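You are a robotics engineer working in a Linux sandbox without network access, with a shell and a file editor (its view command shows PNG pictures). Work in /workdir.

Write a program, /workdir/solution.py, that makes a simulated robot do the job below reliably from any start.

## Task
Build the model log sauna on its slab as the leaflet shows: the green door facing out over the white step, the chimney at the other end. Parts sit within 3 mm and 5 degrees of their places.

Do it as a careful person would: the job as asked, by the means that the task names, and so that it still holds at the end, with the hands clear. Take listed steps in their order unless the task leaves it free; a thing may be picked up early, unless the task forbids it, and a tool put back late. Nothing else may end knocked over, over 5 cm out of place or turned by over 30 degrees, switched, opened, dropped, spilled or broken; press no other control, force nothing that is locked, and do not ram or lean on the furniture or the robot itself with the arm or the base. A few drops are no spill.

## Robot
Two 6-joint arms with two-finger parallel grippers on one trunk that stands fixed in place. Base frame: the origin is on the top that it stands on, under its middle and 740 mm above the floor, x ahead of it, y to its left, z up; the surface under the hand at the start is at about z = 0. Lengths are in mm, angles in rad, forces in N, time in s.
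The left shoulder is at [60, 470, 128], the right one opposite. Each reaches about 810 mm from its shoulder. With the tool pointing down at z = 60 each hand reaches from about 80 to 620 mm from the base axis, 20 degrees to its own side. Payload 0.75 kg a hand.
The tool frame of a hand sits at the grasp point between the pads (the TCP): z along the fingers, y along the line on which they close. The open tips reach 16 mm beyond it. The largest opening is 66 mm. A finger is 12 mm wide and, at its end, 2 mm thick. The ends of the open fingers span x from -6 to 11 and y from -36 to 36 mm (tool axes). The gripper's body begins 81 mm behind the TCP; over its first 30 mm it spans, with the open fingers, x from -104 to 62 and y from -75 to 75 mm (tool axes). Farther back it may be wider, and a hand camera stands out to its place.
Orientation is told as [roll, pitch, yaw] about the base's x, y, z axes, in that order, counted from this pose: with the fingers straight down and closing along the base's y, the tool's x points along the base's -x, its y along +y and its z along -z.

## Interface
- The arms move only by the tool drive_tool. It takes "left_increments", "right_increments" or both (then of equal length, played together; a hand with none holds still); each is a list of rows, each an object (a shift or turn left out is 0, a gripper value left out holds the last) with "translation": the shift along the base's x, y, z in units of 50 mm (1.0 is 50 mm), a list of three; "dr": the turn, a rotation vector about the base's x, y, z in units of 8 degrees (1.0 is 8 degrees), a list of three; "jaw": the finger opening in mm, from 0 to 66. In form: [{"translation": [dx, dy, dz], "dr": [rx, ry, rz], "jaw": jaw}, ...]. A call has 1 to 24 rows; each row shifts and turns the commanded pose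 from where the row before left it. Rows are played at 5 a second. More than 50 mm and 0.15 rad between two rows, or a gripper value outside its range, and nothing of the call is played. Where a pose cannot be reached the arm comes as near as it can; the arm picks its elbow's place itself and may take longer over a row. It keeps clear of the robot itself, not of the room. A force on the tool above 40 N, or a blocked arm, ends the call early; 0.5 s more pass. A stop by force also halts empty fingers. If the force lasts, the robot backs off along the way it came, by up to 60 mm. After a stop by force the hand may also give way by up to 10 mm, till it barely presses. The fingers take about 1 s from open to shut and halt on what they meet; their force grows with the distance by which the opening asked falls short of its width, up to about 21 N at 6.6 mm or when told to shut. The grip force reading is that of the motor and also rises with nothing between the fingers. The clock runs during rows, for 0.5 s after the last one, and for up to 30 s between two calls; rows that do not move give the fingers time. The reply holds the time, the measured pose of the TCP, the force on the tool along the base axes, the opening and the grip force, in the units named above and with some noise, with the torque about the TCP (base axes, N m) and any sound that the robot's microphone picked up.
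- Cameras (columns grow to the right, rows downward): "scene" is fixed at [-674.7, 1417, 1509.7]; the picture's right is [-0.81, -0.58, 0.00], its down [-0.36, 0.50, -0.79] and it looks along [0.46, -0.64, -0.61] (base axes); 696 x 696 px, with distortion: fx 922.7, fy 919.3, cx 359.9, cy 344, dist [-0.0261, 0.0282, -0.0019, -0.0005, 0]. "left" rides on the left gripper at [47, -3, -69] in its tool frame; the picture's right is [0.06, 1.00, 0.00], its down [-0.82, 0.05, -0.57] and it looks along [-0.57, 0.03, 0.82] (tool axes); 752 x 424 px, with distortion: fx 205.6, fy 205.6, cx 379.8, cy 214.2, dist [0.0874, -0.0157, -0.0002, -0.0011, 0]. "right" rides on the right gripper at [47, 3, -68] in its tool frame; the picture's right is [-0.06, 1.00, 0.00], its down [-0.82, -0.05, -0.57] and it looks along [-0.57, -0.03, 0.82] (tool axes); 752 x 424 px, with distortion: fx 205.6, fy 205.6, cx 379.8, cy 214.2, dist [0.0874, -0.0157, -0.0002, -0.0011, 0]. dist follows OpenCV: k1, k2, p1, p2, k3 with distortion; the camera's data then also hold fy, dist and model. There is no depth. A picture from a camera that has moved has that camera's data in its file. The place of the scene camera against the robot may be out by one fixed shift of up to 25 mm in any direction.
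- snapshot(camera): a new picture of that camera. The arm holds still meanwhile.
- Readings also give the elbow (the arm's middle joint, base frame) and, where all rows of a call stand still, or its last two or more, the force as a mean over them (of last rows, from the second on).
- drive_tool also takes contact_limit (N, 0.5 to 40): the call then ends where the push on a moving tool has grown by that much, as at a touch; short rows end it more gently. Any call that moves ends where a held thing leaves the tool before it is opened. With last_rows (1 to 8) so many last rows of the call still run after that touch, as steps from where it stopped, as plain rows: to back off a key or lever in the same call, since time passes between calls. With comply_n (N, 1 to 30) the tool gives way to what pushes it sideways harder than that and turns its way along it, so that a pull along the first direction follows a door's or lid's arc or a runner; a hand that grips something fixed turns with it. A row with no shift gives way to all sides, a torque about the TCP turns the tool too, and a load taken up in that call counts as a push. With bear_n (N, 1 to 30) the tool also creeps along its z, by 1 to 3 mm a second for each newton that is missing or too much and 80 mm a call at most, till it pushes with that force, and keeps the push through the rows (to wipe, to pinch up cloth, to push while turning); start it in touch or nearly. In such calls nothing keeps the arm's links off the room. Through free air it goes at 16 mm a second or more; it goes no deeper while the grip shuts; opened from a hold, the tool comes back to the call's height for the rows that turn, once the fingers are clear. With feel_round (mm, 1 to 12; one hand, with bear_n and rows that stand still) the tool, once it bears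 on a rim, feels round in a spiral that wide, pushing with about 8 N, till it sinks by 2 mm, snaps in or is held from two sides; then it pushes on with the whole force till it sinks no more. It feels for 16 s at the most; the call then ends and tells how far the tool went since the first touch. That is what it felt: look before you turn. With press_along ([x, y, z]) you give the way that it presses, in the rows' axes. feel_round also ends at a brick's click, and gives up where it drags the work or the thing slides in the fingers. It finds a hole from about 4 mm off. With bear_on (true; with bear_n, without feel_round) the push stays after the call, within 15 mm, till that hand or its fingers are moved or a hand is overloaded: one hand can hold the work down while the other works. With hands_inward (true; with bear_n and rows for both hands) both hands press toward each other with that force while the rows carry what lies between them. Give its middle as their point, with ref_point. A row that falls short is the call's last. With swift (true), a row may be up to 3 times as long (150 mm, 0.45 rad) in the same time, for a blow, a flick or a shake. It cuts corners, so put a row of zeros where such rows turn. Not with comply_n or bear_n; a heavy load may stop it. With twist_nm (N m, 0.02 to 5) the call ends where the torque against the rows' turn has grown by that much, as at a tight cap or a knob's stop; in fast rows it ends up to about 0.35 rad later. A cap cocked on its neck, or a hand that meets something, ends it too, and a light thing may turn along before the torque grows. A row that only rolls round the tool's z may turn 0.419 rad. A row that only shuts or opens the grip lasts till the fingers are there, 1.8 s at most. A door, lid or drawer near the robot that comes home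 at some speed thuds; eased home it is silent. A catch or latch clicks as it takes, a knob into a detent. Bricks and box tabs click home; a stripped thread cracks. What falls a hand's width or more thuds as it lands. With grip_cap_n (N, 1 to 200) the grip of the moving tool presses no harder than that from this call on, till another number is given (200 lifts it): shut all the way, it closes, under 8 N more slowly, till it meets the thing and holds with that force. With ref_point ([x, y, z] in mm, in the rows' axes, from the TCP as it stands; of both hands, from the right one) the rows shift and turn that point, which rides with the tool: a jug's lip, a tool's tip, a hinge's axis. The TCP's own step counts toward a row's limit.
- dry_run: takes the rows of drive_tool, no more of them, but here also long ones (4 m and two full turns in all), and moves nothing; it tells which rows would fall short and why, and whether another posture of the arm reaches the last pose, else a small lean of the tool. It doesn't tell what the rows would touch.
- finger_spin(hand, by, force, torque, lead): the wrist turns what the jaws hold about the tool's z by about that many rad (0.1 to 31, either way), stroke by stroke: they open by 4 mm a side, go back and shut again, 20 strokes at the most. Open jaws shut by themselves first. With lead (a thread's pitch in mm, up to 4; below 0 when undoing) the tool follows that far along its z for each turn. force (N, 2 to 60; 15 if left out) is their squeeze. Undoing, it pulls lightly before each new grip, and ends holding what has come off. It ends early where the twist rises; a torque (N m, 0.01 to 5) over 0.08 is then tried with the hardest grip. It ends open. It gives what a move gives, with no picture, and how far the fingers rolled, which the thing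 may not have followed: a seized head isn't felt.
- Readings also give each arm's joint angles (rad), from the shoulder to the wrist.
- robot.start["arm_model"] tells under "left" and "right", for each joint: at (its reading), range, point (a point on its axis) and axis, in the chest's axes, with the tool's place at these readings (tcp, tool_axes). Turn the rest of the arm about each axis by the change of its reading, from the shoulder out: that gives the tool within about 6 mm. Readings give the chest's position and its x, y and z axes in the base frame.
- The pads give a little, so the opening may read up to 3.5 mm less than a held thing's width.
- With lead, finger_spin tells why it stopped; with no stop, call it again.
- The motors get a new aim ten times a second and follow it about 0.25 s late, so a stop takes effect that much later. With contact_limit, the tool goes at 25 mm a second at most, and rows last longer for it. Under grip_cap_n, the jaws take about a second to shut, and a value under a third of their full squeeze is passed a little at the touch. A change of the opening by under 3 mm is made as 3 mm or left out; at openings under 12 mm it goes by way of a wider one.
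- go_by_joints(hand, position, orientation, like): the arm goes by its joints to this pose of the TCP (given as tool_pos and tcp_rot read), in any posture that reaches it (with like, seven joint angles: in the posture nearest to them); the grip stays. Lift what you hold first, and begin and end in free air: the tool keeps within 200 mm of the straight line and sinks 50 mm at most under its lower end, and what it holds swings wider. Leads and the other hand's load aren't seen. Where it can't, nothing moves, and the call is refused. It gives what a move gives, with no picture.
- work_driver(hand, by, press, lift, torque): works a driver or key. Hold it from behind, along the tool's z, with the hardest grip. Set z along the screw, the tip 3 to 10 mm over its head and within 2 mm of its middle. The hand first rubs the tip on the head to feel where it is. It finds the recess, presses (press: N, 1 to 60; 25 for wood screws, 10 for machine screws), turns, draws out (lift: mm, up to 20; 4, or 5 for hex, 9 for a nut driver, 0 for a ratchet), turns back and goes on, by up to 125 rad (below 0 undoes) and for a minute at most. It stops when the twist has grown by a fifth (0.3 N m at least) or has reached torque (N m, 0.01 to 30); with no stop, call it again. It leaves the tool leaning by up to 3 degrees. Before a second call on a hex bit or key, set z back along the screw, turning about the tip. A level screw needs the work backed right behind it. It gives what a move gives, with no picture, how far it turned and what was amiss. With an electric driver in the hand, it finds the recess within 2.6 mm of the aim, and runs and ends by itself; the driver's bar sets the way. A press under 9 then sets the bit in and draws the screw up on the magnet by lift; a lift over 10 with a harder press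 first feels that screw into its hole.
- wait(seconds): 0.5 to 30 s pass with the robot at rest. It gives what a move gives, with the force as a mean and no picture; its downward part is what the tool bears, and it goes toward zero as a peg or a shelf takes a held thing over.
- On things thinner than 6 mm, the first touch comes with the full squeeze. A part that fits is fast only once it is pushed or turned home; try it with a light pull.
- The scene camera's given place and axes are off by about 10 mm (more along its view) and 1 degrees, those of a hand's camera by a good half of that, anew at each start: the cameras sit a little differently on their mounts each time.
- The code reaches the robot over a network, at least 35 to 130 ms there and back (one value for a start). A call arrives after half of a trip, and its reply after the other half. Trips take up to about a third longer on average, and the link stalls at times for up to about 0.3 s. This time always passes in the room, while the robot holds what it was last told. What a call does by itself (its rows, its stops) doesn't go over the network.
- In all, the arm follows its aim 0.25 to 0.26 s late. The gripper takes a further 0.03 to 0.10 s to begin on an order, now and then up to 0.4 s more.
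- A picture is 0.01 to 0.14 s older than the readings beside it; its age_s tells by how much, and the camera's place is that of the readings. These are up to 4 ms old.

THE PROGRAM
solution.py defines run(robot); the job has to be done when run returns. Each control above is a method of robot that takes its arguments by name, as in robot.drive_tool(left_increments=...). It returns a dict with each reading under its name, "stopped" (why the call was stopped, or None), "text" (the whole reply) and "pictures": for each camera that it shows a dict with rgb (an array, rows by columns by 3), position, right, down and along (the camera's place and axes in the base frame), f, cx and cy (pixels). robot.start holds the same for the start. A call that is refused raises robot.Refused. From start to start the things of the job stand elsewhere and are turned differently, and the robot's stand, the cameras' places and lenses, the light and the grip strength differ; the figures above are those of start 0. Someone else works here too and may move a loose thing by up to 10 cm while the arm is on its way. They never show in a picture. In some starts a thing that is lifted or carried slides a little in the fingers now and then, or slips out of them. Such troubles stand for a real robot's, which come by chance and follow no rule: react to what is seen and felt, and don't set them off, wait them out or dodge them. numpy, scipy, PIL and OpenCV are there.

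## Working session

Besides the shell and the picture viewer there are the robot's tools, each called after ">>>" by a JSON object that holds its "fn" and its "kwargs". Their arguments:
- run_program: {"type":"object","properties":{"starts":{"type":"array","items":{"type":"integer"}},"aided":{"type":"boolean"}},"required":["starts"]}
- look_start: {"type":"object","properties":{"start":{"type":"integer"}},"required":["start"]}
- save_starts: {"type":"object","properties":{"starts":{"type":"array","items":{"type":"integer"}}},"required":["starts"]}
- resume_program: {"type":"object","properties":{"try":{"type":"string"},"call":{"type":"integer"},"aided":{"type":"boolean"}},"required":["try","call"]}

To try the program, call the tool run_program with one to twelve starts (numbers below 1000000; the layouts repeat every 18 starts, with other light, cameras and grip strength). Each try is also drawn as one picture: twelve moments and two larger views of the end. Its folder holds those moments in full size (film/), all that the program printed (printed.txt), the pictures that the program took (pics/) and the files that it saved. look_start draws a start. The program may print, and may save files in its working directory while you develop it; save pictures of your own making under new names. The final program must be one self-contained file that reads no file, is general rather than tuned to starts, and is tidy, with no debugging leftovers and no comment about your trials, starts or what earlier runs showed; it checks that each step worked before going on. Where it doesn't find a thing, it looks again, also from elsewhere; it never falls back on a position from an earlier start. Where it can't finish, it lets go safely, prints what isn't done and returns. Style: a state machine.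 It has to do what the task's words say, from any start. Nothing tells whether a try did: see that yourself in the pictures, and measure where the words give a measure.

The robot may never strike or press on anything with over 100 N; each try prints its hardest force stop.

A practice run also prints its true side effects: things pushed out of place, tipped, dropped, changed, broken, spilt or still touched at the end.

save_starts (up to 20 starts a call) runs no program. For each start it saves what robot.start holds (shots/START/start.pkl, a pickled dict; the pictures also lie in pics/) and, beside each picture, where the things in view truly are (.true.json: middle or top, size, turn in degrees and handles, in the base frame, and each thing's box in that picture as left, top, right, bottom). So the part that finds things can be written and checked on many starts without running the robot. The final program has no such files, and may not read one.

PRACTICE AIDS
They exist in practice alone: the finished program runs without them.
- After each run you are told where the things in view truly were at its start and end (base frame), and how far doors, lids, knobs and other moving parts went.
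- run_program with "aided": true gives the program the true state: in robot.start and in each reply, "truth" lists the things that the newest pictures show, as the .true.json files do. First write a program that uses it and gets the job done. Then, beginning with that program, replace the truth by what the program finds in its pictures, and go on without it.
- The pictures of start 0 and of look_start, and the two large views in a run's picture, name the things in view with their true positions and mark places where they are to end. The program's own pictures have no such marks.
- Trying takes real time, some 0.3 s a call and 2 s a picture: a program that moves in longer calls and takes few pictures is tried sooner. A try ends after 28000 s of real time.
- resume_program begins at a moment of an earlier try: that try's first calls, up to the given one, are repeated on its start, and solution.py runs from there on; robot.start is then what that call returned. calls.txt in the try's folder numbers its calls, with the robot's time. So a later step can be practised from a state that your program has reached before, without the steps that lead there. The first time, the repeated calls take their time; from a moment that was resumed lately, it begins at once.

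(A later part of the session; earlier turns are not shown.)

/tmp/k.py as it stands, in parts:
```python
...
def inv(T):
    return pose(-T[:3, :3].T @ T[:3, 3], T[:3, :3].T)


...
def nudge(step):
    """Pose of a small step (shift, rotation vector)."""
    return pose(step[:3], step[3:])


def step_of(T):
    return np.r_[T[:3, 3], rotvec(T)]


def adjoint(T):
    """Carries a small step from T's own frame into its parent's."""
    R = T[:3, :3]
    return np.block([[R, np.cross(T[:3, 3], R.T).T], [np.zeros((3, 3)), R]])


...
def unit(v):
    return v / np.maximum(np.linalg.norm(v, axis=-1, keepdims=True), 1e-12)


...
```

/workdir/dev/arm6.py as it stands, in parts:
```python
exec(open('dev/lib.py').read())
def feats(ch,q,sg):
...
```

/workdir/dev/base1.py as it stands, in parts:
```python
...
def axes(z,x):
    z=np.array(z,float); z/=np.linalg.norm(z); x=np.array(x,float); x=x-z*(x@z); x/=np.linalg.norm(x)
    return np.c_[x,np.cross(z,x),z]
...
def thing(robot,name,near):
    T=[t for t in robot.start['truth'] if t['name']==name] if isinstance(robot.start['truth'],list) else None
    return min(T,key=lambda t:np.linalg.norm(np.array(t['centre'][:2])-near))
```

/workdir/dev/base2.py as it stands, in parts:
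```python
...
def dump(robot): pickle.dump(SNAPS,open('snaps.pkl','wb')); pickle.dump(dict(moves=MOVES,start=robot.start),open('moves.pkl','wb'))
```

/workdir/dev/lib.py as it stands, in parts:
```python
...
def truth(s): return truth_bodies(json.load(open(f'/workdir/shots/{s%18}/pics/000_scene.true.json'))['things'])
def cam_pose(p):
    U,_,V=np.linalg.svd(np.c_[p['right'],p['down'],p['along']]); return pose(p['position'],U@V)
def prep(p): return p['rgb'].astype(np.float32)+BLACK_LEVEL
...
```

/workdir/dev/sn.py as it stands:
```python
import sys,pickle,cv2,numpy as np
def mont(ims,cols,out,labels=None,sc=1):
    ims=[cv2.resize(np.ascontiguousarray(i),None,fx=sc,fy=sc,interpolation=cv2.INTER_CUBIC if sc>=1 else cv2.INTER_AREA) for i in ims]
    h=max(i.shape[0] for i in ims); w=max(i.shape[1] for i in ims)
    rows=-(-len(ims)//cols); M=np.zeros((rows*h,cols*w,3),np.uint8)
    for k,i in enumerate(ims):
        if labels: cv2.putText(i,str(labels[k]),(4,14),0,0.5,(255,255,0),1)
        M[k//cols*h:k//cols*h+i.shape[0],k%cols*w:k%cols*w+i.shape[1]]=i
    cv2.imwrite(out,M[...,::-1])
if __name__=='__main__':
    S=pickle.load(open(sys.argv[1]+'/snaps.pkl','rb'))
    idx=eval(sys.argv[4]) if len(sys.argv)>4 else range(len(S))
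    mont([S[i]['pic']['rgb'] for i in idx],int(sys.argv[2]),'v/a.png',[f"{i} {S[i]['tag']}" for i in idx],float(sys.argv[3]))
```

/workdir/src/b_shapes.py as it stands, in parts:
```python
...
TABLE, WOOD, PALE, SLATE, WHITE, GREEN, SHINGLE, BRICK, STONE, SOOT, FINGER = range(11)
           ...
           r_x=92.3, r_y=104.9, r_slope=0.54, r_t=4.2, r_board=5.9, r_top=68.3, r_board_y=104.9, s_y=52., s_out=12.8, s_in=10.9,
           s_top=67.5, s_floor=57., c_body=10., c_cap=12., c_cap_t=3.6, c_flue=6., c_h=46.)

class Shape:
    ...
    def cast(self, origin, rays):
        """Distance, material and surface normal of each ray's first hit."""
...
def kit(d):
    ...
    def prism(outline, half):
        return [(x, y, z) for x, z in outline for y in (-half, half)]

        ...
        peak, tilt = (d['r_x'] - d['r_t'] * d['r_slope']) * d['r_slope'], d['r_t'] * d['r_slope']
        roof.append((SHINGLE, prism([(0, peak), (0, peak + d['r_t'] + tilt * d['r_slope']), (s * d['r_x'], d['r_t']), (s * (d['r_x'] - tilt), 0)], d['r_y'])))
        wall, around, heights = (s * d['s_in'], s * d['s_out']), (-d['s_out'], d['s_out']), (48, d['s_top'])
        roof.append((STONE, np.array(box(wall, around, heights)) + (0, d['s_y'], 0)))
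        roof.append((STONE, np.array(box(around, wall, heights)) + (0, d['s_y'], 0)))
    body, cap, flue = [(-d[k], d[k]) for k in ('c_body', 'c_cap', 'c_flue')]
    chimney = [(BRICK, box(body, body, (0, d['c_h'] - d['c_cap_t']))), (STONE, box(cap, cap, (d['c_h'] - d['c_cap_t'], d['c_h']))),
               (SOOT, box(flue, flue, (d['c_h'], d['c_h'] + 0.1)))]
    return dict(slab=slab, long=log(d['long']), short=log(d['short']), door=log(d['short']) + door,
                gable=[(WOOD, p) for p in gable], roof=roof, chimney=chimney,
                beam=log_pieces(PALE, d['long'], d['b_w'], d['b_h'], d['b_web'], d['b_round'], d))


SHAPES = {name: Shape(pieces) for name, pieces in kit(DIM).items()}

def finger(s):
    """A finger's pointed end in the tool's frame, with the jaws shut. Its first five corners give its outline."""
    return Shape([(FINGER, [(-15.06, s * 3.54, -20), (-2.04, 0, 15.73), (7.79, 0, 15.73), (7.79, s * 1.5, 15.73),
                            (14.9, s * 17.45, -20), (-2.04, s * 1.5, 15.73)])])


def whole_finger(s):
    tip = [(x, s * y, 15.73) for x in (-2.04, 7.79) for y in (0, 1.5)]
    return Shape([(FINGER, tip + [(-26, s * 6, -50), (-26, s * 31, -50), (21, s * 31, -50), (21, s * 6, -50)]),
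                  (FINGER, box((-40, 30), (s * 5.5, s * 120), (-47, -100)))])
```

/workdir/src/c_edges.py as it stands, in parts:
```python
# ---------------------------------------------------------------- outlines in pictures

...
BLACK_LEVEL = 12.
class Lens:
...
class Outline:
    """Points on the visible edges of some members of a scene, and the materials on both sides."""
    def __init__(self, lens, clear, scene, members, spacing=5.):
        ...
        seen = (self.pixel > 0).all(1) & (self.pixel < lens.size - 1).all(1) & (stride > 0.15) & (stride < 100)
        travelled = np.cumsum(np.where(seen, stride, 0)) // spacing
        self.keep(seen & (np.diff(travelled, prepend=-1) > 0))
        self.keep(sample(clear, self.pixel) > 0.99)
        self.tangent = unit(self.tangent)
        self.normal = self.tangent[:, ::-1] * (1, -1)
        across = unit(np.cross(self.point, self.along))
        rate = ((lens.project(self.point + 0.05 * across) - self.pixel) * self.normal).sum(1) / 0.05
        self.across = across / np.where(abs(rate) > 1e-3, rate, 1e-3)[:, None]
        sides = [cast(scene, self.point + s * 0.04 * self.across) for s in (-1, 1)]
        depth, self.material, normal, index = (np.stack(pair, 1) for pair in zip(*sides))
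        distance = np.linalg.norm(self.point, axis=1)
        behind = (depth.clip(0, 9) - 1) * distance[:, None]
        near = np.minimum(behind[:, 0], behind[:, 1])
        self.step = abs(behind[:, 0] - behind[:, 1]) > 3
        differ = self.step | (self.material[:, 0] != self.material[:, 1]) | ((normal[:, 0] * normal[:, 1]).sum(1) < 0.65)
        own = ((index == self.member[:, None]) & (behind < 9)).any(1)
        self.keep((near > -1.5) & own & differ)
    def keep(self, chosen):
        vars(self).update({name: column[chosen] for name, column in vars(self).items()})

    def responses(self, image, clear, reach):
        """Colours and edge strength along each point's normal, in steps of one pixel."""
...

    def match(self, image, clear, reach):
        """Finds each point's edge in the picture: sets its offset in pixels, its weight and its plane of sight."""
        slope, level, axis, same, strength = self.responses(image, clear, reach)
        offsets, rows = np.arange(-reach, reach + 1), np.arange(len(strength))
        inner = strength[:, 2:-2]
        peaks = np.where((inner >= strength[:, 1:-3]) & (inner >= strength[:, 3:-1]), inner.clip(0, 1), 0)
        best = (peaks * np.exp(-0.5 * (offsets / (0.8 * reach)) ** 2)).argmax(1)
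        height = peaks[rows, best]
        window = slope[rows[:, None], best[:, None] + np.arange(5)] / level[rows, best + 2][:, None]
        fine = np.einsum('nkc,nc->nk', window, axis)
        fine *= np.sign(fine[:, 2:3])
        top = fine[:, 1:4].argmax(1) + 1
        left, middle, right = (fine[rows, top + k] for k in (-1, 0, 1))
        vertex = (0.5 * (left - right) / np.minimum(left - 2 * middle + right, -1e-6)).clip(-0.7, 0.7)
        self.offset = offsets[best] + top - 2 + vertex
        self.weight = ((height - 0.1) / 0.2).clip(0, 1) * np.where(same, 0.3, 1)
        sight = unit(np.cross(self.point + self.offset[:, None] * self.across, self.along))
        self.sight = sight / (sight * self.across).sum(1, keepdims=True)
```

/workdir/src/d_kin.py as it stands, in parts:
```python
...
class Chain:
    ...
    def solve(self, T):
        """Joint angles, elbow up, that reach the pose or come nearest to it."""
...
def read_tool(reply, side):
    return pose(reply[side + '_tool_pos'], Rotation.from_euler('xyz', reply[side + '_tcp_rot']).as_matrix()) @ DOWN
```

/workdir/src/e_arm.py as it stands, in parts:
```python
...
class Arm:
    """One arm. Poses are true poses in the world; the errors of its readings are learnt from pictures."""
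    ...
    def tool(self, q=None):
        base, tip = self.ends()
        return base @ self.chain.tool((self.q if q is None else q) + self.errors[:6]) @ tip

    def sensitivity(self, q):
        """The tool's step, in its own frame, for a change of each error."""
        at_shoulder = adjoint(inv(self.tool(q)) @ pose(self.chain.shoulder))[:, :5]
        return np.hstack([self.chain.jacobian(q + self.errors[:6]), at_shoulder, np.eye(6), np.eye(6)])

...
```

```bash
cd /workdir && python3 - <<'E'
s=open('src/c_edges.py').read()
s=s.replace("""        self.across = across / np.where(abs(rate) > 1e-3, rate, 1e-3)[:, None]
""","""        rate = np.where(abs(rate) > 1e-3, rate, 1e-3)[:, None]
        self.across, self.sight = across / rate, across * rate
""")
a=s.index("    def match(")
s=s[:a]+'''    def match(self, image, clear, reach):
        """Finds each point's edge within its reach (pixels): sets its miss, its weight and its plane of sight."""
        reach = np.broadcast_to(reach, len(self.point))[:, None]
        widest = int(np.ceil(reach.max(initial=1)))
        slope, level, axis, same, strength = self.responses(image, clear, widest)
        offsets, rows = np.arange(-widest, widest + 1), np.arange(len(strength))
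        inner = strength[:, 2:-2]
        peaks = inner.clip(0, 1) * (inner >= strength[:, 1:-3]) * (inner >= strength[:, 3:-1]) * (abs(offsets) <= reach + 0.5)
        best = (peaks * np.exp(-0.5 * (offsets / (0.8 * reach)) ** 2)).argmax(1)
        window = slope[rows[:, None], best[:, None] + np.arange(5)] / level[rows, best + 2][:, None]
        fine = np.einsum('nkc,nc->nk', window, axis)
        fine *= np.sign(fine[:, 2:3])
        top = fine[:, 1:4].argmax(1) + 1
        left, middle, right = (fine[rows, top + k] for k in (-1, 0, 1))
        vertex = (0.5 * (left - right) / np.minimum(left - 2 * middle + right, -1e-6)).clip(-0.7, 0.7)
        self.offset = offsets[best] + top - 2 + vertex
        self.worth = np.where(same, 0.3, 1)
        self.weight = ((peaks[rows, best] - 0.1) / 0.2).clip(0, 1) * self.worth
        sight = unit(np.cross(self.point + self.offset[:, None] * self.across, self.along))
        self.sight = sight / (sight * self.across).sum(1, keepdims=True)
        self.miss = (self.sight * self.point).sum(1)

    def slopes(self):
        """How each point's miss changes as its thing steps along and about the camera's axes."""
        return np.c_[self.sight, np.cross(self.point, self.sight)]


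'''
open('src/c_edges.py','w').write(s)
E
cat > src/f_world.py <<'E'
# ---------------------------------------------------------------- what is known of the world

def spread(shift, lift, tilt, turn):
    """Standard deviations of a pose, from mm (level, up) and degrees (tilt, turn)."""
    return np.r_[shift, shift, lift, np.radians([tilt, tilt, turn])]


ARM_SPREAD = np.r_[np.radians([1.2, .6, .8, 2.5, 2.5, 2.5]), 6, 6, 2, np.radians([.3, .3]), spread(1, 1.2, .25, .1)]
VIEW_SPREAD = spread(.35, .35, .15, .08)
MOUNT_SPREAD = np.r_[3.5, 3.5, 7, .006, .006, .006]
LYING = spread(3, .1, .2, 2)


def camera_of(picture):
    U, _, V = np.linalg.svd(np.c_[picture['right'], picture['down'], picture['along']])
    return pose(picture['position'], U @ V)


class Camera:
    """A hand camera. Its true place on the gripper is found from the fingers' outline."""

    def __init__(self, robot, arm):
        picture = robot.start['pictures'][arm.side]
        self.robot, self.arm, self.lens = robot, arm, Lens(picture)
        self.mount = self.stated = inv(read_tool(robot.start, arm.side)) @ camera_of(picture)
        self.calibrate([(picture['rgb'], arm.width)])

    def calibrate(self, shots):
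        shapes, everywhere = [finger(-1), finger(1)], np.ones(self.lens.size[::-1], np.float32)
        for reach in (25, 25, 20, 12, 8, 5, 4, 3, 3):
            H = np.diag(3 / MOUNT_SPREAD ** 2)
            g = H @ step_of(inv(self.stated) @ self.mount)
            for rgb, width in shots:
                outline = Outline(self.lens, everywhere, self.fingers(shapes, width), [0, 1], 3)
                ends = np.sort([shapes[k].ends[edge] for k, edge in zip(outline.member, outline.edge)])
                outline.keep((ends[:, 1] - ends[:, 0] == 1) & np.isin(ends[:, 0], (0, 1, 3)) & (outline.local[:, 2] > -17))
                outline.match(rgb.astype(np.float32) + BLACK_LEVEL, everywhere, reach)
                J, weight = -outline.slopes(), outline.weight / (1 + (4 * outline.miss / reach) ** 2)
                H, g = H + J.T @ (J * weight[:, None]), g + J.T @ (weight * outline.miss)
            self.mount = self.mount @ nudge(-np.linalg.solve(H, g))

    def fingers(self, shapes, width):
        return [(shape, inv(self.mount) @ pose((0, s * width / 2, 0))) for shape, s in zip(shapes, (-1, 1))]

    def clear(self, width):
        """1 where the fingers leave the view free."""
        rays = self.lens.rays
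        free = np.isinf(cast(self.fingers(WHOLE_FINGERS, width), rays.reshape(-1, 3))[0]).reshape(rays.shape[:2])
        free = cv2.resize(free.astype(np.float32), tuple(self.lens.size)) > 0.5
        return cv2.erode(free.astype(np.float32), np.ones((5, 5)))

    def shoot(self):
        picture = self.robot.snapshot(camera=self.arm.side)['pictures'][self.arm.side]
        self.arm.q = self.arm.chain.solve(camera_of(picture) @ inv(self.stated))
        return View(self, picture['rgb'])


class View:
    """A picture with the state of the arm that took it."""

    def __init__(self, camera, rgb):
        self.camera, self.arm, self.lens = camera, camera.arm, camera.lens
        self.rgb, self.q, self.width = rgb, camera.arm.q, camera.arm.width
        self.clear = camera.clear(self.width)

    def image(self):
        return self.rgb.astype(np.float32) + BLACK_LEVEL

    def pose(self):
        return self.arm.tool(self.q) @ self.camera.mount


class Body:
    """A thing. Its pose is kept against its parent: the table (None), the slab or an arm."""

    def __init__(self, kind):
        self.kind, self.shape = kind, SHAPES[kind]
        self.parent = self.local = None

    def pose(self):
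        if isinstance(self.parent, Arm):
            return self.parent.tool() @ self.local
        return self.parent.pose() @ self.local if self.parent else self.local


class World:
    """The poses of all things and the errors of both arms, with their joint covariance."""

    def __init__(self, arms):
        self.arms = arms
        self.slab, self.leaflet = Body('slab'), Body('leaflet')
        self.parts = [Body(kind) for kind, count in KIT.items() for _ in range(count)]
        owners = arms + [self.slab, self.leaflet] + self.parts
        ends = np.cumsum([0] + [len(owner.errors) if owner in arms else 6 for owner in owners])
        self.rows = {owner: np.arange(a, b) for owner, a, b in zip(owners, ends, ends[1:])}
        self.cov = np.zeros((ends[-1], ends[-1]))
        for arm in arms:
            self.doubt(self.rows[arm][:-6], ARM_SPREAD)

    def known(self):
        return [body for body in [self.slab, self.leaflet] + self.parts if body.local is not None]

    def doubt(self, rows, deviations):
        self.cov[rows], self.cov[:, rows] = 0, 0
        self.cov[rows, rows] = deviations ** 2

    def put(self, body, local, deviations, parent=None):
        body.parent, body.local = parent, local
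        self.doubt(self.rows[body], deviations)

    def loosen(self, body, deviations):
        self.cov[self.rows[body], self.rows[body]] += deviations ** 2

    def deviations(self, body):
        return np.sqrt(self.cov[self.rows[body], self.rows[body]])

    def state(self):
        return [arm.errors for arm in self.arms], [(body, body.local) for body in self.known()], self.cov.copy()

    def restore(self, state, step=None):
        """Goes back to a state, and on from there by a step."""
        step = np.zeros(len(self.cov)) if step is None else step
        for arm, errors in zip(self.arms, state[0]):
            arm.errors = errors + step[self.rows[arm]]
        for body, local in state[1]:
            body.local = local @ nudge(step[self.rows[body]])
        self.cov = state[2].copy()

    def trace(self, view, members):
        """The members' outline in a view, and the function that gives its slopes against the whole state."""
        eye = inv(view.pose())
        bodies = self.known()
        poses = [eye @ body.pose() for body in bodies]
        outline = Outline(view.lens, view.clear, [(body.shape, T) for body, T in zip(bodies, poses)], [bodies.index(m) for m in members])
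        outline.body = np.array(bodies, object)[outline.member]
        by_arm = adjoint(inv(view.camera.mount)) @ view.arm.sensitivity(view.q)

        def slopes():
            J, in_camera = np.zeros((len(outline.point), len(self.cov))), outline.slopes()
            for body in members:
                own = np.flatnonzero(outline.body == body)
                J[np.ix_(own, self.rows[body])] = in_camera[own] @ adjoint(eye @ body.pose())
                if body.parent is self.slab:
                    J[np.ix_(own, self.rows[self.slab])] = in_camera[own] @ adjoint(eye @ self.slab.pose())
                if body.parent is not view.arm:
                    J[np.ix_(own, self.rows[view.arm])] = -in_camera[own] @ by_arm
            return J
        return outline, slopes

    def fit(self, view, members, widest=30.):
        """Updates all that is known from the members' edges in a view. Tells how well each of them fits, from 0 to 1."""
        view.arm.errors = np.r_[view.arm.errors[:-6], np.zeros(6)]
        self.doubt(self.rows[view.arm][-6:], VIEW_SPREAD)
        before, image, step = self.state(), view.image(), np.zeros(len(self.cov))
        share, rounds_left = 1., 2
        while rounds_left:
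            outline, slopes = self.trace(view, members)
            J = slopes()
            reach = (share * np.minimum(2.5 * np.sqrt(((J @ self.cov) * J).sum(1).clip(0)), widest)).clip(2.5)
            outline.match(image, view.clear, reach)
            J, scale = slopes(), np.maximum(0.7, reach / 3)
            weight = outline.weight / (scale ** 2 + outline.miss ** 2) / 6
            H = J.T @ (J * weight[:, None])
            after = np.linalg.solve(np.eye(len(H)) + self.cov @ H, self.cov)
            step = after @ (H @ step - J.T @ (weight * outline.miss))
            self.restore(before, step)
            share, rounds_left = share * 0.65, rounds_left - (reach.max(initial=0) < 3)
        self.cov = (after + after.T) / 2
        self.outline = outline
        found = outline.weight * (abs(outline.miss) < 1.6)
        pulls = {body: J[:, self.rows[body][[0, 1, 5]]].T ** 2 for body in members}
        return {body: ((pull @ found) / (pull @ outline.worth + 1e-9)).min() for body, pull in pulls.items()}


E
python3 - <<'E'
s=open('/workdir/src/b_shapes.py').read()
s=s.replace("""chimney=chimney,
""","""chimney=chimney, leaflet=leaflet,
""").replace("    return dict(slab=slab,","""    top = (d['l_lean'], d['l_top'])
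    leaflet = [(WHITE, prism([(0, 0), (2, 0), top, (top[0] + 2, top[1])], d['l_half']))]
    return dict(slab=slab,""").replace("c_h=46.)","c_h=46.,\n           l_lean=170., l_top=250., l_half=210.)")
s=s.replace("SHAPES = {name","KIT = dict(long=6, door=2, short=2, gable=2, beam=1, roof=1, chimney=1)\nSHAPES = {name")
s=s.rstrip()+"\n\n\nWHOLE_FINGERS = [whole_finger(-1), whole_finger(1)]\n\n\n"
open('/workdir/src/b_shapes.py','w').write(s)
s=open('/workdir/dev/lib.py').read()
s=s.replace("[a-d]_*","[a-h]_*")
s+='''
class Fake:
    def __init__(s,start): s.start=start
def load(run):
    st=pickle.load(open(f'/workdir/runs/{run}/start.pkl','rb')); S=pickle.load(open(f'/workdir/runs/{run}/snaps.pkl','rb')); r=Fake(st)
    arms=[Arm(r,h) for h in('left','right')]; cams={a.side:Camera(r,a) for a in arms}; V=[]
    for x in S:
        c=cams[x['hand']]; c.arm.q=c.arm.chain.solve(camera_of(x['pic'])@inv(c.stated)); c.arm.width=x['width']; V.append(View(c,x['pic']['rgb']))
    return World(arms),V,truth(int(run.split('start')[1]))
SURVEYS=sorted(p.split('/')[-2] for p in glob.glob('/workdir/runs/*/start.pkl'))
'''
open('/workdir/dev/lib.py','w').write(s)
E
cat > dev/cal1.py <<'E'
exec(open('dev/lib.py').read())
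for run in SURVEYS:
    t=time.time(); W,V,B=load(run); W.put(W.slab,B[0][1],spread(.3,.1,.05,.2))
    out=[]
    for v in V: out.append(W.fit(v,[W.slab],40)[W.slab])
    print(run,np.array(out),round(time.time()-t,1))
    for p,(k,T) in zip(W.parts,sorted(B[1:],key=lambda b:list(KIT).index(b[0]))): W.put(p,T,spread(.5,.1,.2,.4))
    R=[W.fit(v,W.known()) for v in V]; print(np.array([r[W.slab] for r in R]),round(time.time()-t,1)); print(np.array([max(r[p] for r in R) for p in W.parts]))
    for a in W.arms: print(np.degrees(a.errors[:6]),a.errors[6:9],a.errors[11:14])
    pickle.dump([a.errors for a in W.arms],open(f'runs/{run}/errors.pkl','wb'))
E
export OMP_NUM_THREADS=1 OPENBLAS_NUM_THREADS=1; python3 dev/cal1.py
```

```text
008_start31 [0.94 0.95 0.99 0.95 0.66 0.   0.82 0.84 0.92 0.98 0.85 0.95 0.98 0.92 0.   0.94 0.86 0.82] 3.3
[0.94 0.94 0.99 0.94 0.92 0.   0.88 0.8  0.92 0.97 0.87 0.95 0.97 0.92 0.   0.93 0.85 0.79] 10.5
[0.86 0.96 0.92 0.83 0.93 0.87 1.   0.87 0.89 0.88 0.97 0.97 0.88 1.   0.98]
[-0.04  0.33  0.06  0.03  1.03 -1.79] [ 3.34 -0.52 -0.5 ] [ 0.17  0.63 -0.05]
[-0.05  0.06  0.16  0.21 -0.74  1.81] [-1.5   0.07  0.1 ] [ 0.81  0.11 -0.11]
009_start24 [0.94 0.95 0.95 0.94 0.   0.   0.89 0.83 0.94 0.94 0.97 0.95 0.92 0.   0.   0.83 0.55 0.84] 3.4
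[0.94 0.95 0.95 0.94 0.   0.   0.93 0.83 0.93 0.91 0.97 0.94 0.92 0.   0.   0.81 0.65 0.84] 11.3
[0.92 0.92 0.87 0.97 1.   0.87 0.99 0.98 1.   0.98 0.88 1.   0.66 0.97 1.  ]
[-0.03 -0.3  -0.11  0.02  2.42  1.44] [ 7.65  1.14 -0.02] [ 0.95 -0.29  0.05]
[-0.91  0.19 -0.09  2.77 -2.44 -0.68] [-8.86 -1.8   0.09] [ 0.5  -0.03  0.06]
010_start20 [0.9  0.97 0.91 0.91 0.99 0.   0.93 0.85 0.91 0.98 0.95 0.84 0.86 0.96 0.   0.95 0.87 0.69] 3.0
[0.93 0.97 0.93 0.9  1.   0.   0.93 0.8  0.92 0.98 0.96 0.85 0.86 0.95 0.   0.96 0.85 0.77] 9.5
[0.85 0.76 0.94 0.92 0.82 0.94 0.88 0.92 0.87 1.   1.   0.96 0.55 0.9  1.  ]
[ 0.93  0.21 -0.47 -2.54 -4.39  2.12] [-17.75   0.7   -0.94] [0.11 0.2  0.24]
[ 0.34  0.27  0.02 -0.78 -0.25 -3.03] [-0.26 -0.09  0.37] [ 0.92  0.33 -0.1 ]
010_start28 [0.94 0.92 0.88 0.9  0.97 0.   0.81 0.89 0.77 0.84 0.8  0.9  0.85 0.92 0.   0.78 0.77 0.89] 2.9
[0.93 0.92 0.87 0.89 0.93 0.   0.71 0.88 0.69 0.82 0.62 0.9  0.67 0.98 0.   0.83 0.68 0.85] 9.5
[0.85 0.93 0.93 1.   0.89 0.91 1.   0.96 0.9  0.97 0.99 0.96 0.82 1.   0.95]
[-0.95  0.23 -0.03  3.06 -0.02 -0.01] [ 0.56  1.89 -0.79] [0.1  0.8  0.14]
[ 0.19  0.2  -0.13 -0.62 -0.64 -2.09] [-2.86  0.57  0.45] [ 0.54 -0.15 -0.03]
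```

```bash
cd /workdir; ls -la . src dev runs; wc -l src/*.py; cat src/a_head.py src/b_shapes.py
```

```text
.:
total 68
drwxr-xr-x  9 agent agent  4096 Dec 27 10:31 .
drwxr-xr-x 22 root  root   4096 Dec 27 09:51 ..
drwxr-xr-x  2 agent agent  4096 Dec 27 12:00 dev
drwxr-xr-x  2 agent agent  4096 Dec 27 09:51 pics
drwxr-xr-x 15 agent agent  4096 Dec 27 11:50 runs
drwxr-xr-x 20 agent agent  4096 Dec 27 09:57 shots
-rw-r--r--  1 agent agent 29274 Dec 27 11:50 solution.py
drwxr-xr-x  2 agent agent  4096 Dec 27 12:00 src
drwxr-xr-x  3 agent agent  4096 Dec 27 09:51 start0
drwxr-xr-x  2 agent agent  4096 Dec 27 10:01 v

dev:
total 404
drwxr-xr-x 2 agent agent  4096 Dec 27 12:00 .
drwxr-xr-x 9 agent agent  4096 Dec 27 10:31 ..
-rw-r--r-- 1 agent agent  1671 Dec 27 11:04 arm1.py
-rw-r--r-- 1 agent agent  1691 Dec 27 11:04 arm2.py
-rw-r--r-- 1 agent agent  1191 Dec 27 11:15 arm3.py
-rw-r--r-- 1 agent agent   743 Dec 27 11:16 arm4.py
-rw-r--r-- 1 agent agent   643 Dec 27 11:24 arm5.py
-rw-r--r-- 1 agent agent  1232 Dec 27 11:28 arm6.py
-rw-r--r-- 1 agent agent   528 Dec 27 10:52 ba0.py
-rw-r--r-- 1 agent agent  1787 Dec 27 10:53 ba1.py
-rw-r--r-- 1 agent agent  3266 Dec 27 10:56 ba2.py
-rw-r--r-- 1 agent agent  1187 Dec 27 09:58 base0.py
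-rw-r--r-- 1 agent agent  2407 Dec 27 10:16 base1.py
-rw-r--r-- 1 agent agent  1898 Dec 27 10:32 base2.py
-rw-r--r-- 1 agent agent   687 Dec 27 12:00 cal1.py
-rw-r--r-- 1 agent agent  1316 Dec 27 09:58 ex1.py
-rw-r--r-- 1 agent agent   747 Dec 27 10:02 ex2.py
-rw-r--r-- 1 agent agent  2009 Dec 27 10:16 ex3.py
-rw-r--r-- 1 agent agent  1519 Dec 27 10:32 ex4.py
-rw-r--r-- 1 agent agent   777 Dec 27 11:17 ex5.py
-rw-r--r-- 1 agent agent  2420 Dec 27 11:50 ex6.py
-rw-r--r-- 1 agent agent  3312 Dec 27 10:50 fing.py
-rw-r--r-- 1 agent agent  1559 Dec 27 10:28 geo.py
-rw-r--r-- 1 agent agent   782 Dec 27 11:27 grip.py
-rw-r--r-- 1 agent agent   160 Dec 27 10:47 hy.py
-rw-r--r-- 1 agent agent  2936 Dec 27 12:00 lib.py
-rw-r--r-- 1 agent agent   696 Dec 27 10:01 mont.py
-rw-r--r-- 1 agent agent  6109 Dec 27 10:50 mounts.pkl
-rw-r--r-- 1 agent agent  1175 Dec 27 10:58 ov.py
-rw-r--r-- 1 agent agent  2823 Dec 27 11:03 parts0.pkl
-rw-r--r-- 1 agent agent  2823 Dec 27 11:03 parts10.pkl
-rw-r--r-- 1 agent agent  2823 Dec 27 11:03 parts3.pkl
-rw-r--r-- 1 agent agent   596 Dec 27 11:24 plot.py
-rw-r--r-- 1 agent agent 82239 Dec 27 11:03 poses0.pkl
-rw-r--r-- 1 agent agent 82239 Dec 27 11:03 poses10.pkl
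-rw-r--r-- 1 agent agent 82239 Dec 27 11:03 poses3.pkl
-rw-r--r-- 1 agent agent  1464 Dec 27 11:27 reach.py
-rw-r--r-- 1 agent agent   828 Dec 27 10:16 sn.py
-rw-r--r-- 1 agent agent  1493 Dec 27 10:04 t1.py
-rw-r--r-- 1 agent agent   657 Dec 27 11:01 zoom.py

runs:
total 60
drwxr-xr-x 15 agent agent 4096 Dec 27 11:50 .
drwxr-xr-x  9 agent agent 4096 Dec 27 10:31 ..
drwxr-xr-x  4 agent agent 4096 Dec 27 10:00 002_start0
drwxr-xr-x  4 agent agent 4096 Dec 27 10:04 003_start0
drwxr-xr-x  4 agent agent 4096 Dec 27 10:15 004_start0
drwxr-xr-x  4 agent agent 4096 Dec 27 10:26 005_start0
drwxr-xr-x  4 agent agent 4096 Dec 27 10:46 006_start0
drwxr-xr-x  4 agent agent 4096 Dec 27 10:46 006_start10
drwxr-xr-x  4 agent agent 4096 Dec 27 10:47 006_start3
drwxr-xr-x  4 agent agent 4096 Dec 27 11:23 007_start0
drwxr-xr-x  4 agent agent 4096 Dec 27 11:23 007_start3
drwxr-xr-x  4 agent agent 4096 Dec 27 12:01 008_start31
drwxr-xr-x  4 agent agent 4096 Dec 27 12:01 009_start24
drwxr-xr-x  4 agent agent 4096 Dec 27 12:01 010_start20
drwxr-xr-x  4 agent agent 4096 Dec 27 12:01 010_start28

src:
total 56
drwxr-xr-x 2 agent agent 4096 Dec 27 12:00 .
drwxr-xr-x 9 agent agent 4096 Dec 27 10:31 ..
-rw-r--r-- 1 agent agent 1414 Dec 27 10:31 a_head.py
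-rw-r--r-- 1 agent agent 7807 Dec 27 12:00 b_shapes.py
-rw-r--r-- 1 agent agent 8205 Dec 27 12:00 c_edges.py
-rw-r--r-- 1 agent agent 3207 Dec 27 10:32 d_kin.py
-rw-r--r-- 1 agent agent 6963 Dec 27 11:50 e_arm.py
-rw-r--r-- 1 agent agent 8248 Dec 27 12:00 f_world.py
   62 src/a_head.py
  131 src/b_shapes.py
  137 src/c_edges.py
   63 src/d_kin.py
  142 src/e_arm.py
  174 src/f_world.py
  709 total
"""Builds the model log sauna with two arms, guided by their hand cameras."""
import itertools

import cv2
import numpy as np
from scipy.spatial import ConvexHull
from scipy.spatial.transform import Rotation


# ---------------------------------------------------------------- poses

def pose(at=(0, 0, 0), turn=(0, 0, 0)):
    """4 x 4 pose from a position and a rotation vector or matrix."""
    T = np.eye(4)
    T[:3, :3] = turn if np.ndim(turn) == 2 else cv2.Rodrigues(np.array(turn, float))[0]
    T[:3, 3] = at
    return T


def flat(x, y, z, yaw):
    return pose((x, y, z), (0, 0, yaw))


def inv(T):
    return pose(-T[:3, :3].T @ T[:3, 3], T[:3, :3].T)


def apply(T, points):
    return np.asarray(points, float) @ T[:3, :3].T + T[:3, 3]


def rotvec(R):
    return Rotation.from_matrix(R[:3, :3]).as_rotvec()


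def nudge(step):
    """Pose of a small step (shift, rotation vector)."""
    return pose(step[:3], step[3:])


def step_of(T):
    return np.r_[T[:3, 3], rotvec(T)]


def adjoint(T):
    """Carries a small step from T's own frame into its parent's."""
    R = T[:3, :3]
    return np.block([[R, np.cross(T[:3, 3], R.T).T], [np.zeros((3, 3)), R]])


def yaw_of(T):
    return np.arctan2(T[1, 0], T[0, 0])


def wrap(angle, period=2 * np.pi):
    return (angle + period / 2) % period - period / 2


def unit(v):
    return v / np.maximum(np.linalg.norm(v, axis=-1, keepdims=True), 1e-12)


# ---------------------------------------------------------------- the kit's shapes (mm)

TABLE, WOOD, PALE, SLATE, WHITE, GREEN, SHINGLE, BRICK, STONE, SOOT, FINGER = range(11)

DIM = dict(half_w=10., half_h=11.7, web=6., round=6.3, notch=10.55, chamfer=1.5, short=55., long=70.,
           slab_x=89.6, slab_y=114.5, slab_t=17.9, house_y=8., step_x=24.9, step_y0=-108., step_y1=-84.5, step_h=7.,
           door_x=17., door_y0=-12.5, door_y1=-4.5, door_z=11.3,
           g_eave=18., g_top=55.7, g_slot=8.3, g_floor=43.5, b_w=7., b_h=8.6, b_web=3.6, b_round=5.5,
           r_x=92.3, r_y=104.9, r_slope=0.54, r_t=4.2, r_board=5.9, r_top=68.3, r_board_y=104.9, s_y=52., s_out=12.8, s_in=10.9,
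           s_top=67.5, s_floor=57., c_body=10., c_cap=12., c_cap_t=3.6, c_flue=6., c_h=46.,
           l_lean=170., l_top=250., l_half=210.)


class Shape:
    """A solid made of convex pieces, each given as (material, corner points)."""

    def __init__(self, pieces):
        self.planes, self.materials, ends, normals, owners = [], [], [], [], []
        count = 0
        for index, (material, points) in enumerate(pieces):
            hull = ConvexHull(np.array(points, float))
            self.planes.append(np.unique(hull.equations.round(6), axis=0))
            self.materials.append(material)
            for face, corners in enumerate(hull.simplices):
                for k, other in enumerate(hull.neighbors[face]):
                    pair = hull.equations[[face, other], :3]
                    if other > face and pair[0] @ pair[1] < 0.9999:
                        ends.append(np.delete(corners, k) + count)
                        normals.append(pair)
                        owners.append(index)
            count += len(points)
        self.points = np.vstack([points for _, points in pieces]).astype(float)
        self.ends, self.normals, self.owners = np.array(ends), np.array(normals), np.array(owners)
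        self.sharp = (self.normals[:, 0] * self.normals[:, 1]).sum(1) < 0.65
        self.low, self.high = self.points.min(0), self.points.max(0)

    def cast(self, origin, rays):
        """Distance, material and surface normal of each ray's first hit."""
        depth, material, normal = np.full(len(rays), np.inf), np.zeros(len(rays), int), np.zeros((len(rays), 3))
        with np.errstate(divide='ignore', invalid='ignore'):
            a, b = (self.low - origin) / rays, (self.high - origin) / rays
            near = np.flatnonzero(np.minimum(a, b).max(1).clip(0) <= np.maximum(a, b).min(1))
            for planes, made_of in zip(self.planes, self.materials) if len(near) else ():
                slope = rays[near] @ planes[:, :3].T
                reach = -(planes[:, :3] @ origin + planes[:, 3]) / slope
                entries = np.where(slope < 0, reach, -np.inf)
                enter = entries.max(1)
                hit = (enter > 0) & (enter < np.where(slope >= 0, reach, np.inf).min(1)) & (enter < depth[near])
                depth[near[hit]], material[near[hit]] = enter[hit], made_of
                normal[near[hit]] = planes[entries[hit].argmax(1), :3]
        return depth, material, normal


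def box(xs, ys, zs):
    return list(itertools.product(xs, ys, zs))


def log_pieces(material, notch_at, half_w, half_h, web, radius, d, floor=-np.inf):
    """A log along x about its own middle, notched from above and below near both ends."""
    arc = np.radians([0, 30, 60, 90])
    section = [(sy * (half_w - radius + radius * np.cos(a)), max(sz * (half_h - radius + radius * np.sin(a)), floor))
               for sy in (-1, 1) for sz in (-1, 1) for a in arc]
    lip = half_h - d['chamfer']

    def end(x, inward):
        return ([(x, y, np.clip(z, -lip, lip)) for y, z in section]
                + [(x + inward * d['chamfer'], y, z) for y, z in section])

    inner, outer = notch_at - d['notch'], notch_at + d['notch']
    pieces = [end(-inner, 1) + end(inner, -1)]
    for s in (-1, 1):
        pieces.append(end(s * outer, s) + [(s * (notch_at + 25), y, z) for y, z in section])
        pieces.append(box((s * inner, s * outer), (-half_w, half_w), (max(-web, floor), web)))
    return [(material, points) for points in pieces]


def kit(d):
    """The shapes by name. Logs have their origin on their axis, all else under its middle."""
    def log(notch_at, **more):
        return log_pieces(WOOD, notch_at, d['half_w'], d['half_h'], d['web'], d['round'], d, **more)

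    def prism(outline, half):
        return [(x, y, z) for x, z in outline for y in (-half, half)]

    slab = [(SLATE, box((-d['slab_x'], d['slab_x']), (-d['slab_y'], d['slab_y']), (0, d['slab_t']))),
            (WHITE, box((-d['step_x'], d['step_x']), (d['step_y0'], d['step_y1']), (d['slab_t'], d['slab_t'] + d['step_h'])))]
    for s in (-1, 1):
        slab += [(m, np.array(p) + (0, d['house_y'] + s * d['long'], 18)) for m, p in log(d['short'], floor=-1)]
    door = [(GREEN, box((-d['door_x'], d['door_x']), (d['door_y0'], d['door_y1']), (-d['door_z'], d['door_z'])))]
    foot, inner, outer = d['half_h'] - d['web'], d['short'] - d['notch'], d['short'] + d['notch']
    gable = [prism([(-inner, 0), (inner, 0), (inner, foot), (-inner, foot)], 10),
             prism([(-d['g_slot'], foot), (d['g_slot'], foot), (d['g_slot'], d['g_floor']), (-d['g_slot'], d['g_floor'])], 10)]
    roof = [(SHINGLE, box((-d['r_board'], d['r_board']), ys, (d['r_x'] * d['r_slope'], d['r_top'])))
            for ys in ((-d['r_board_y'], d['s_y'] - d['s_out']), (d['s_y'] + d['s_out'], d['r_board_y']))]
    for s in (-1, 1):
        gable.append(prism([(s * outer, 0), (s * 80, 0), (s * 80, foot), (s * outer, foot)], 10))
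        gable.append(prism([(s * d['g_slot'], foot), (s * 80, foot), (s * 80, d['g_eave']), (s * d['g_slot'], d['g_top'])], 10))
        peak, tilt = (d['r_x'] - d['r_t'] * d['r_slope']) * d['r_slope'], d['r_t'] * d['r_slope']
        roof.append((SHINGLE, prism([(0, peak), (0, peak + d['r_t'] + tilt * d['r_slope']), (s * d['r_x'], d['r_t']), (s * (d['r_x'] - tilt), 0)], d['r_y'])))
        wall, around, heights = (s * d['s_in'], s * d['s_out']), (-d['s_out'], d['s_out']), (48, d['s_top'])
        roof.append((STONE, np.array(box(wall, around, heights)) + (0, d['s_y'], 0)))
        roof.append((STONE, np.array(box(around, wall, heights)) + (0, d['s_y'], 0)))
    body, cap, flue = [(-d[k], d[k]) for k in ('c_body', 'c_cap', 'c_flue')]
    chimney = [(BRICK, box(body, body, (0, d['c_h'] - d['c_cap_t']))), (STONE, box(cap, cap, (d['c_h'] - d['c_cap_t'], d['c_h']))),
               (SOOT, box(flue, flue, (d['c_h'], d['c_h'] + 0.1)))]
    top = (d['l_lean'], d['l_top'])
    leaflet = [(WHITE, prism([(0, 0), (2, 0), top, (top[0] + 2, top[1])], d['l_half']))]
    return dict(slab=slab, long=log(d['long']), short=log(d['short']), door=log(d['short']) + door,
                gable=[(WOOD, p) for p in gable], roof=roof, chimney=chimney, leaflet=leaflet,
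                beam=log_pieces(PALE, d['long'], d['b_w'], d['b_h'], d['b_web'], d['b_round'], d))


KIT = dict(long=6, door=2, short=2, gable=2, beam=1, roof=1, chimney=1)
SHAPES = {name: Shape(pieces) for name, pieces in kit(DIM).items()}


def finger(s):
    """A finger's pointed end in the tool's frame, with the jaws shut. Its first five corners give its outline."""
    return Shape([(FINGER, [(-15.06, s * 3.54, -20), (-2.04, 0, 15.73), (7.79, 0, 15.73), (7.79, s * 1.5, 15.73),
                            (14.9, s * 17.45, -20), (-2.04, s * 1.5, 15.73)])])


def whole_finger(s):
    tip = [(x, s * y, 15.73) for x in (-2.04, 7.79) for y in (0, 1.5)]
    return Shape([(FINGER, tip + [(-26, s * 6, -50), (-26, s * 31, -50), (21, s * 31, -50), (21, s * 6, -50)]),
                  (FINGER, box((-40, 30), (s * 5.5, s * 120), (-47, -100)))])


WHOLE_FINGERS = [whole_finger(-1), whole_finger(1)]
```

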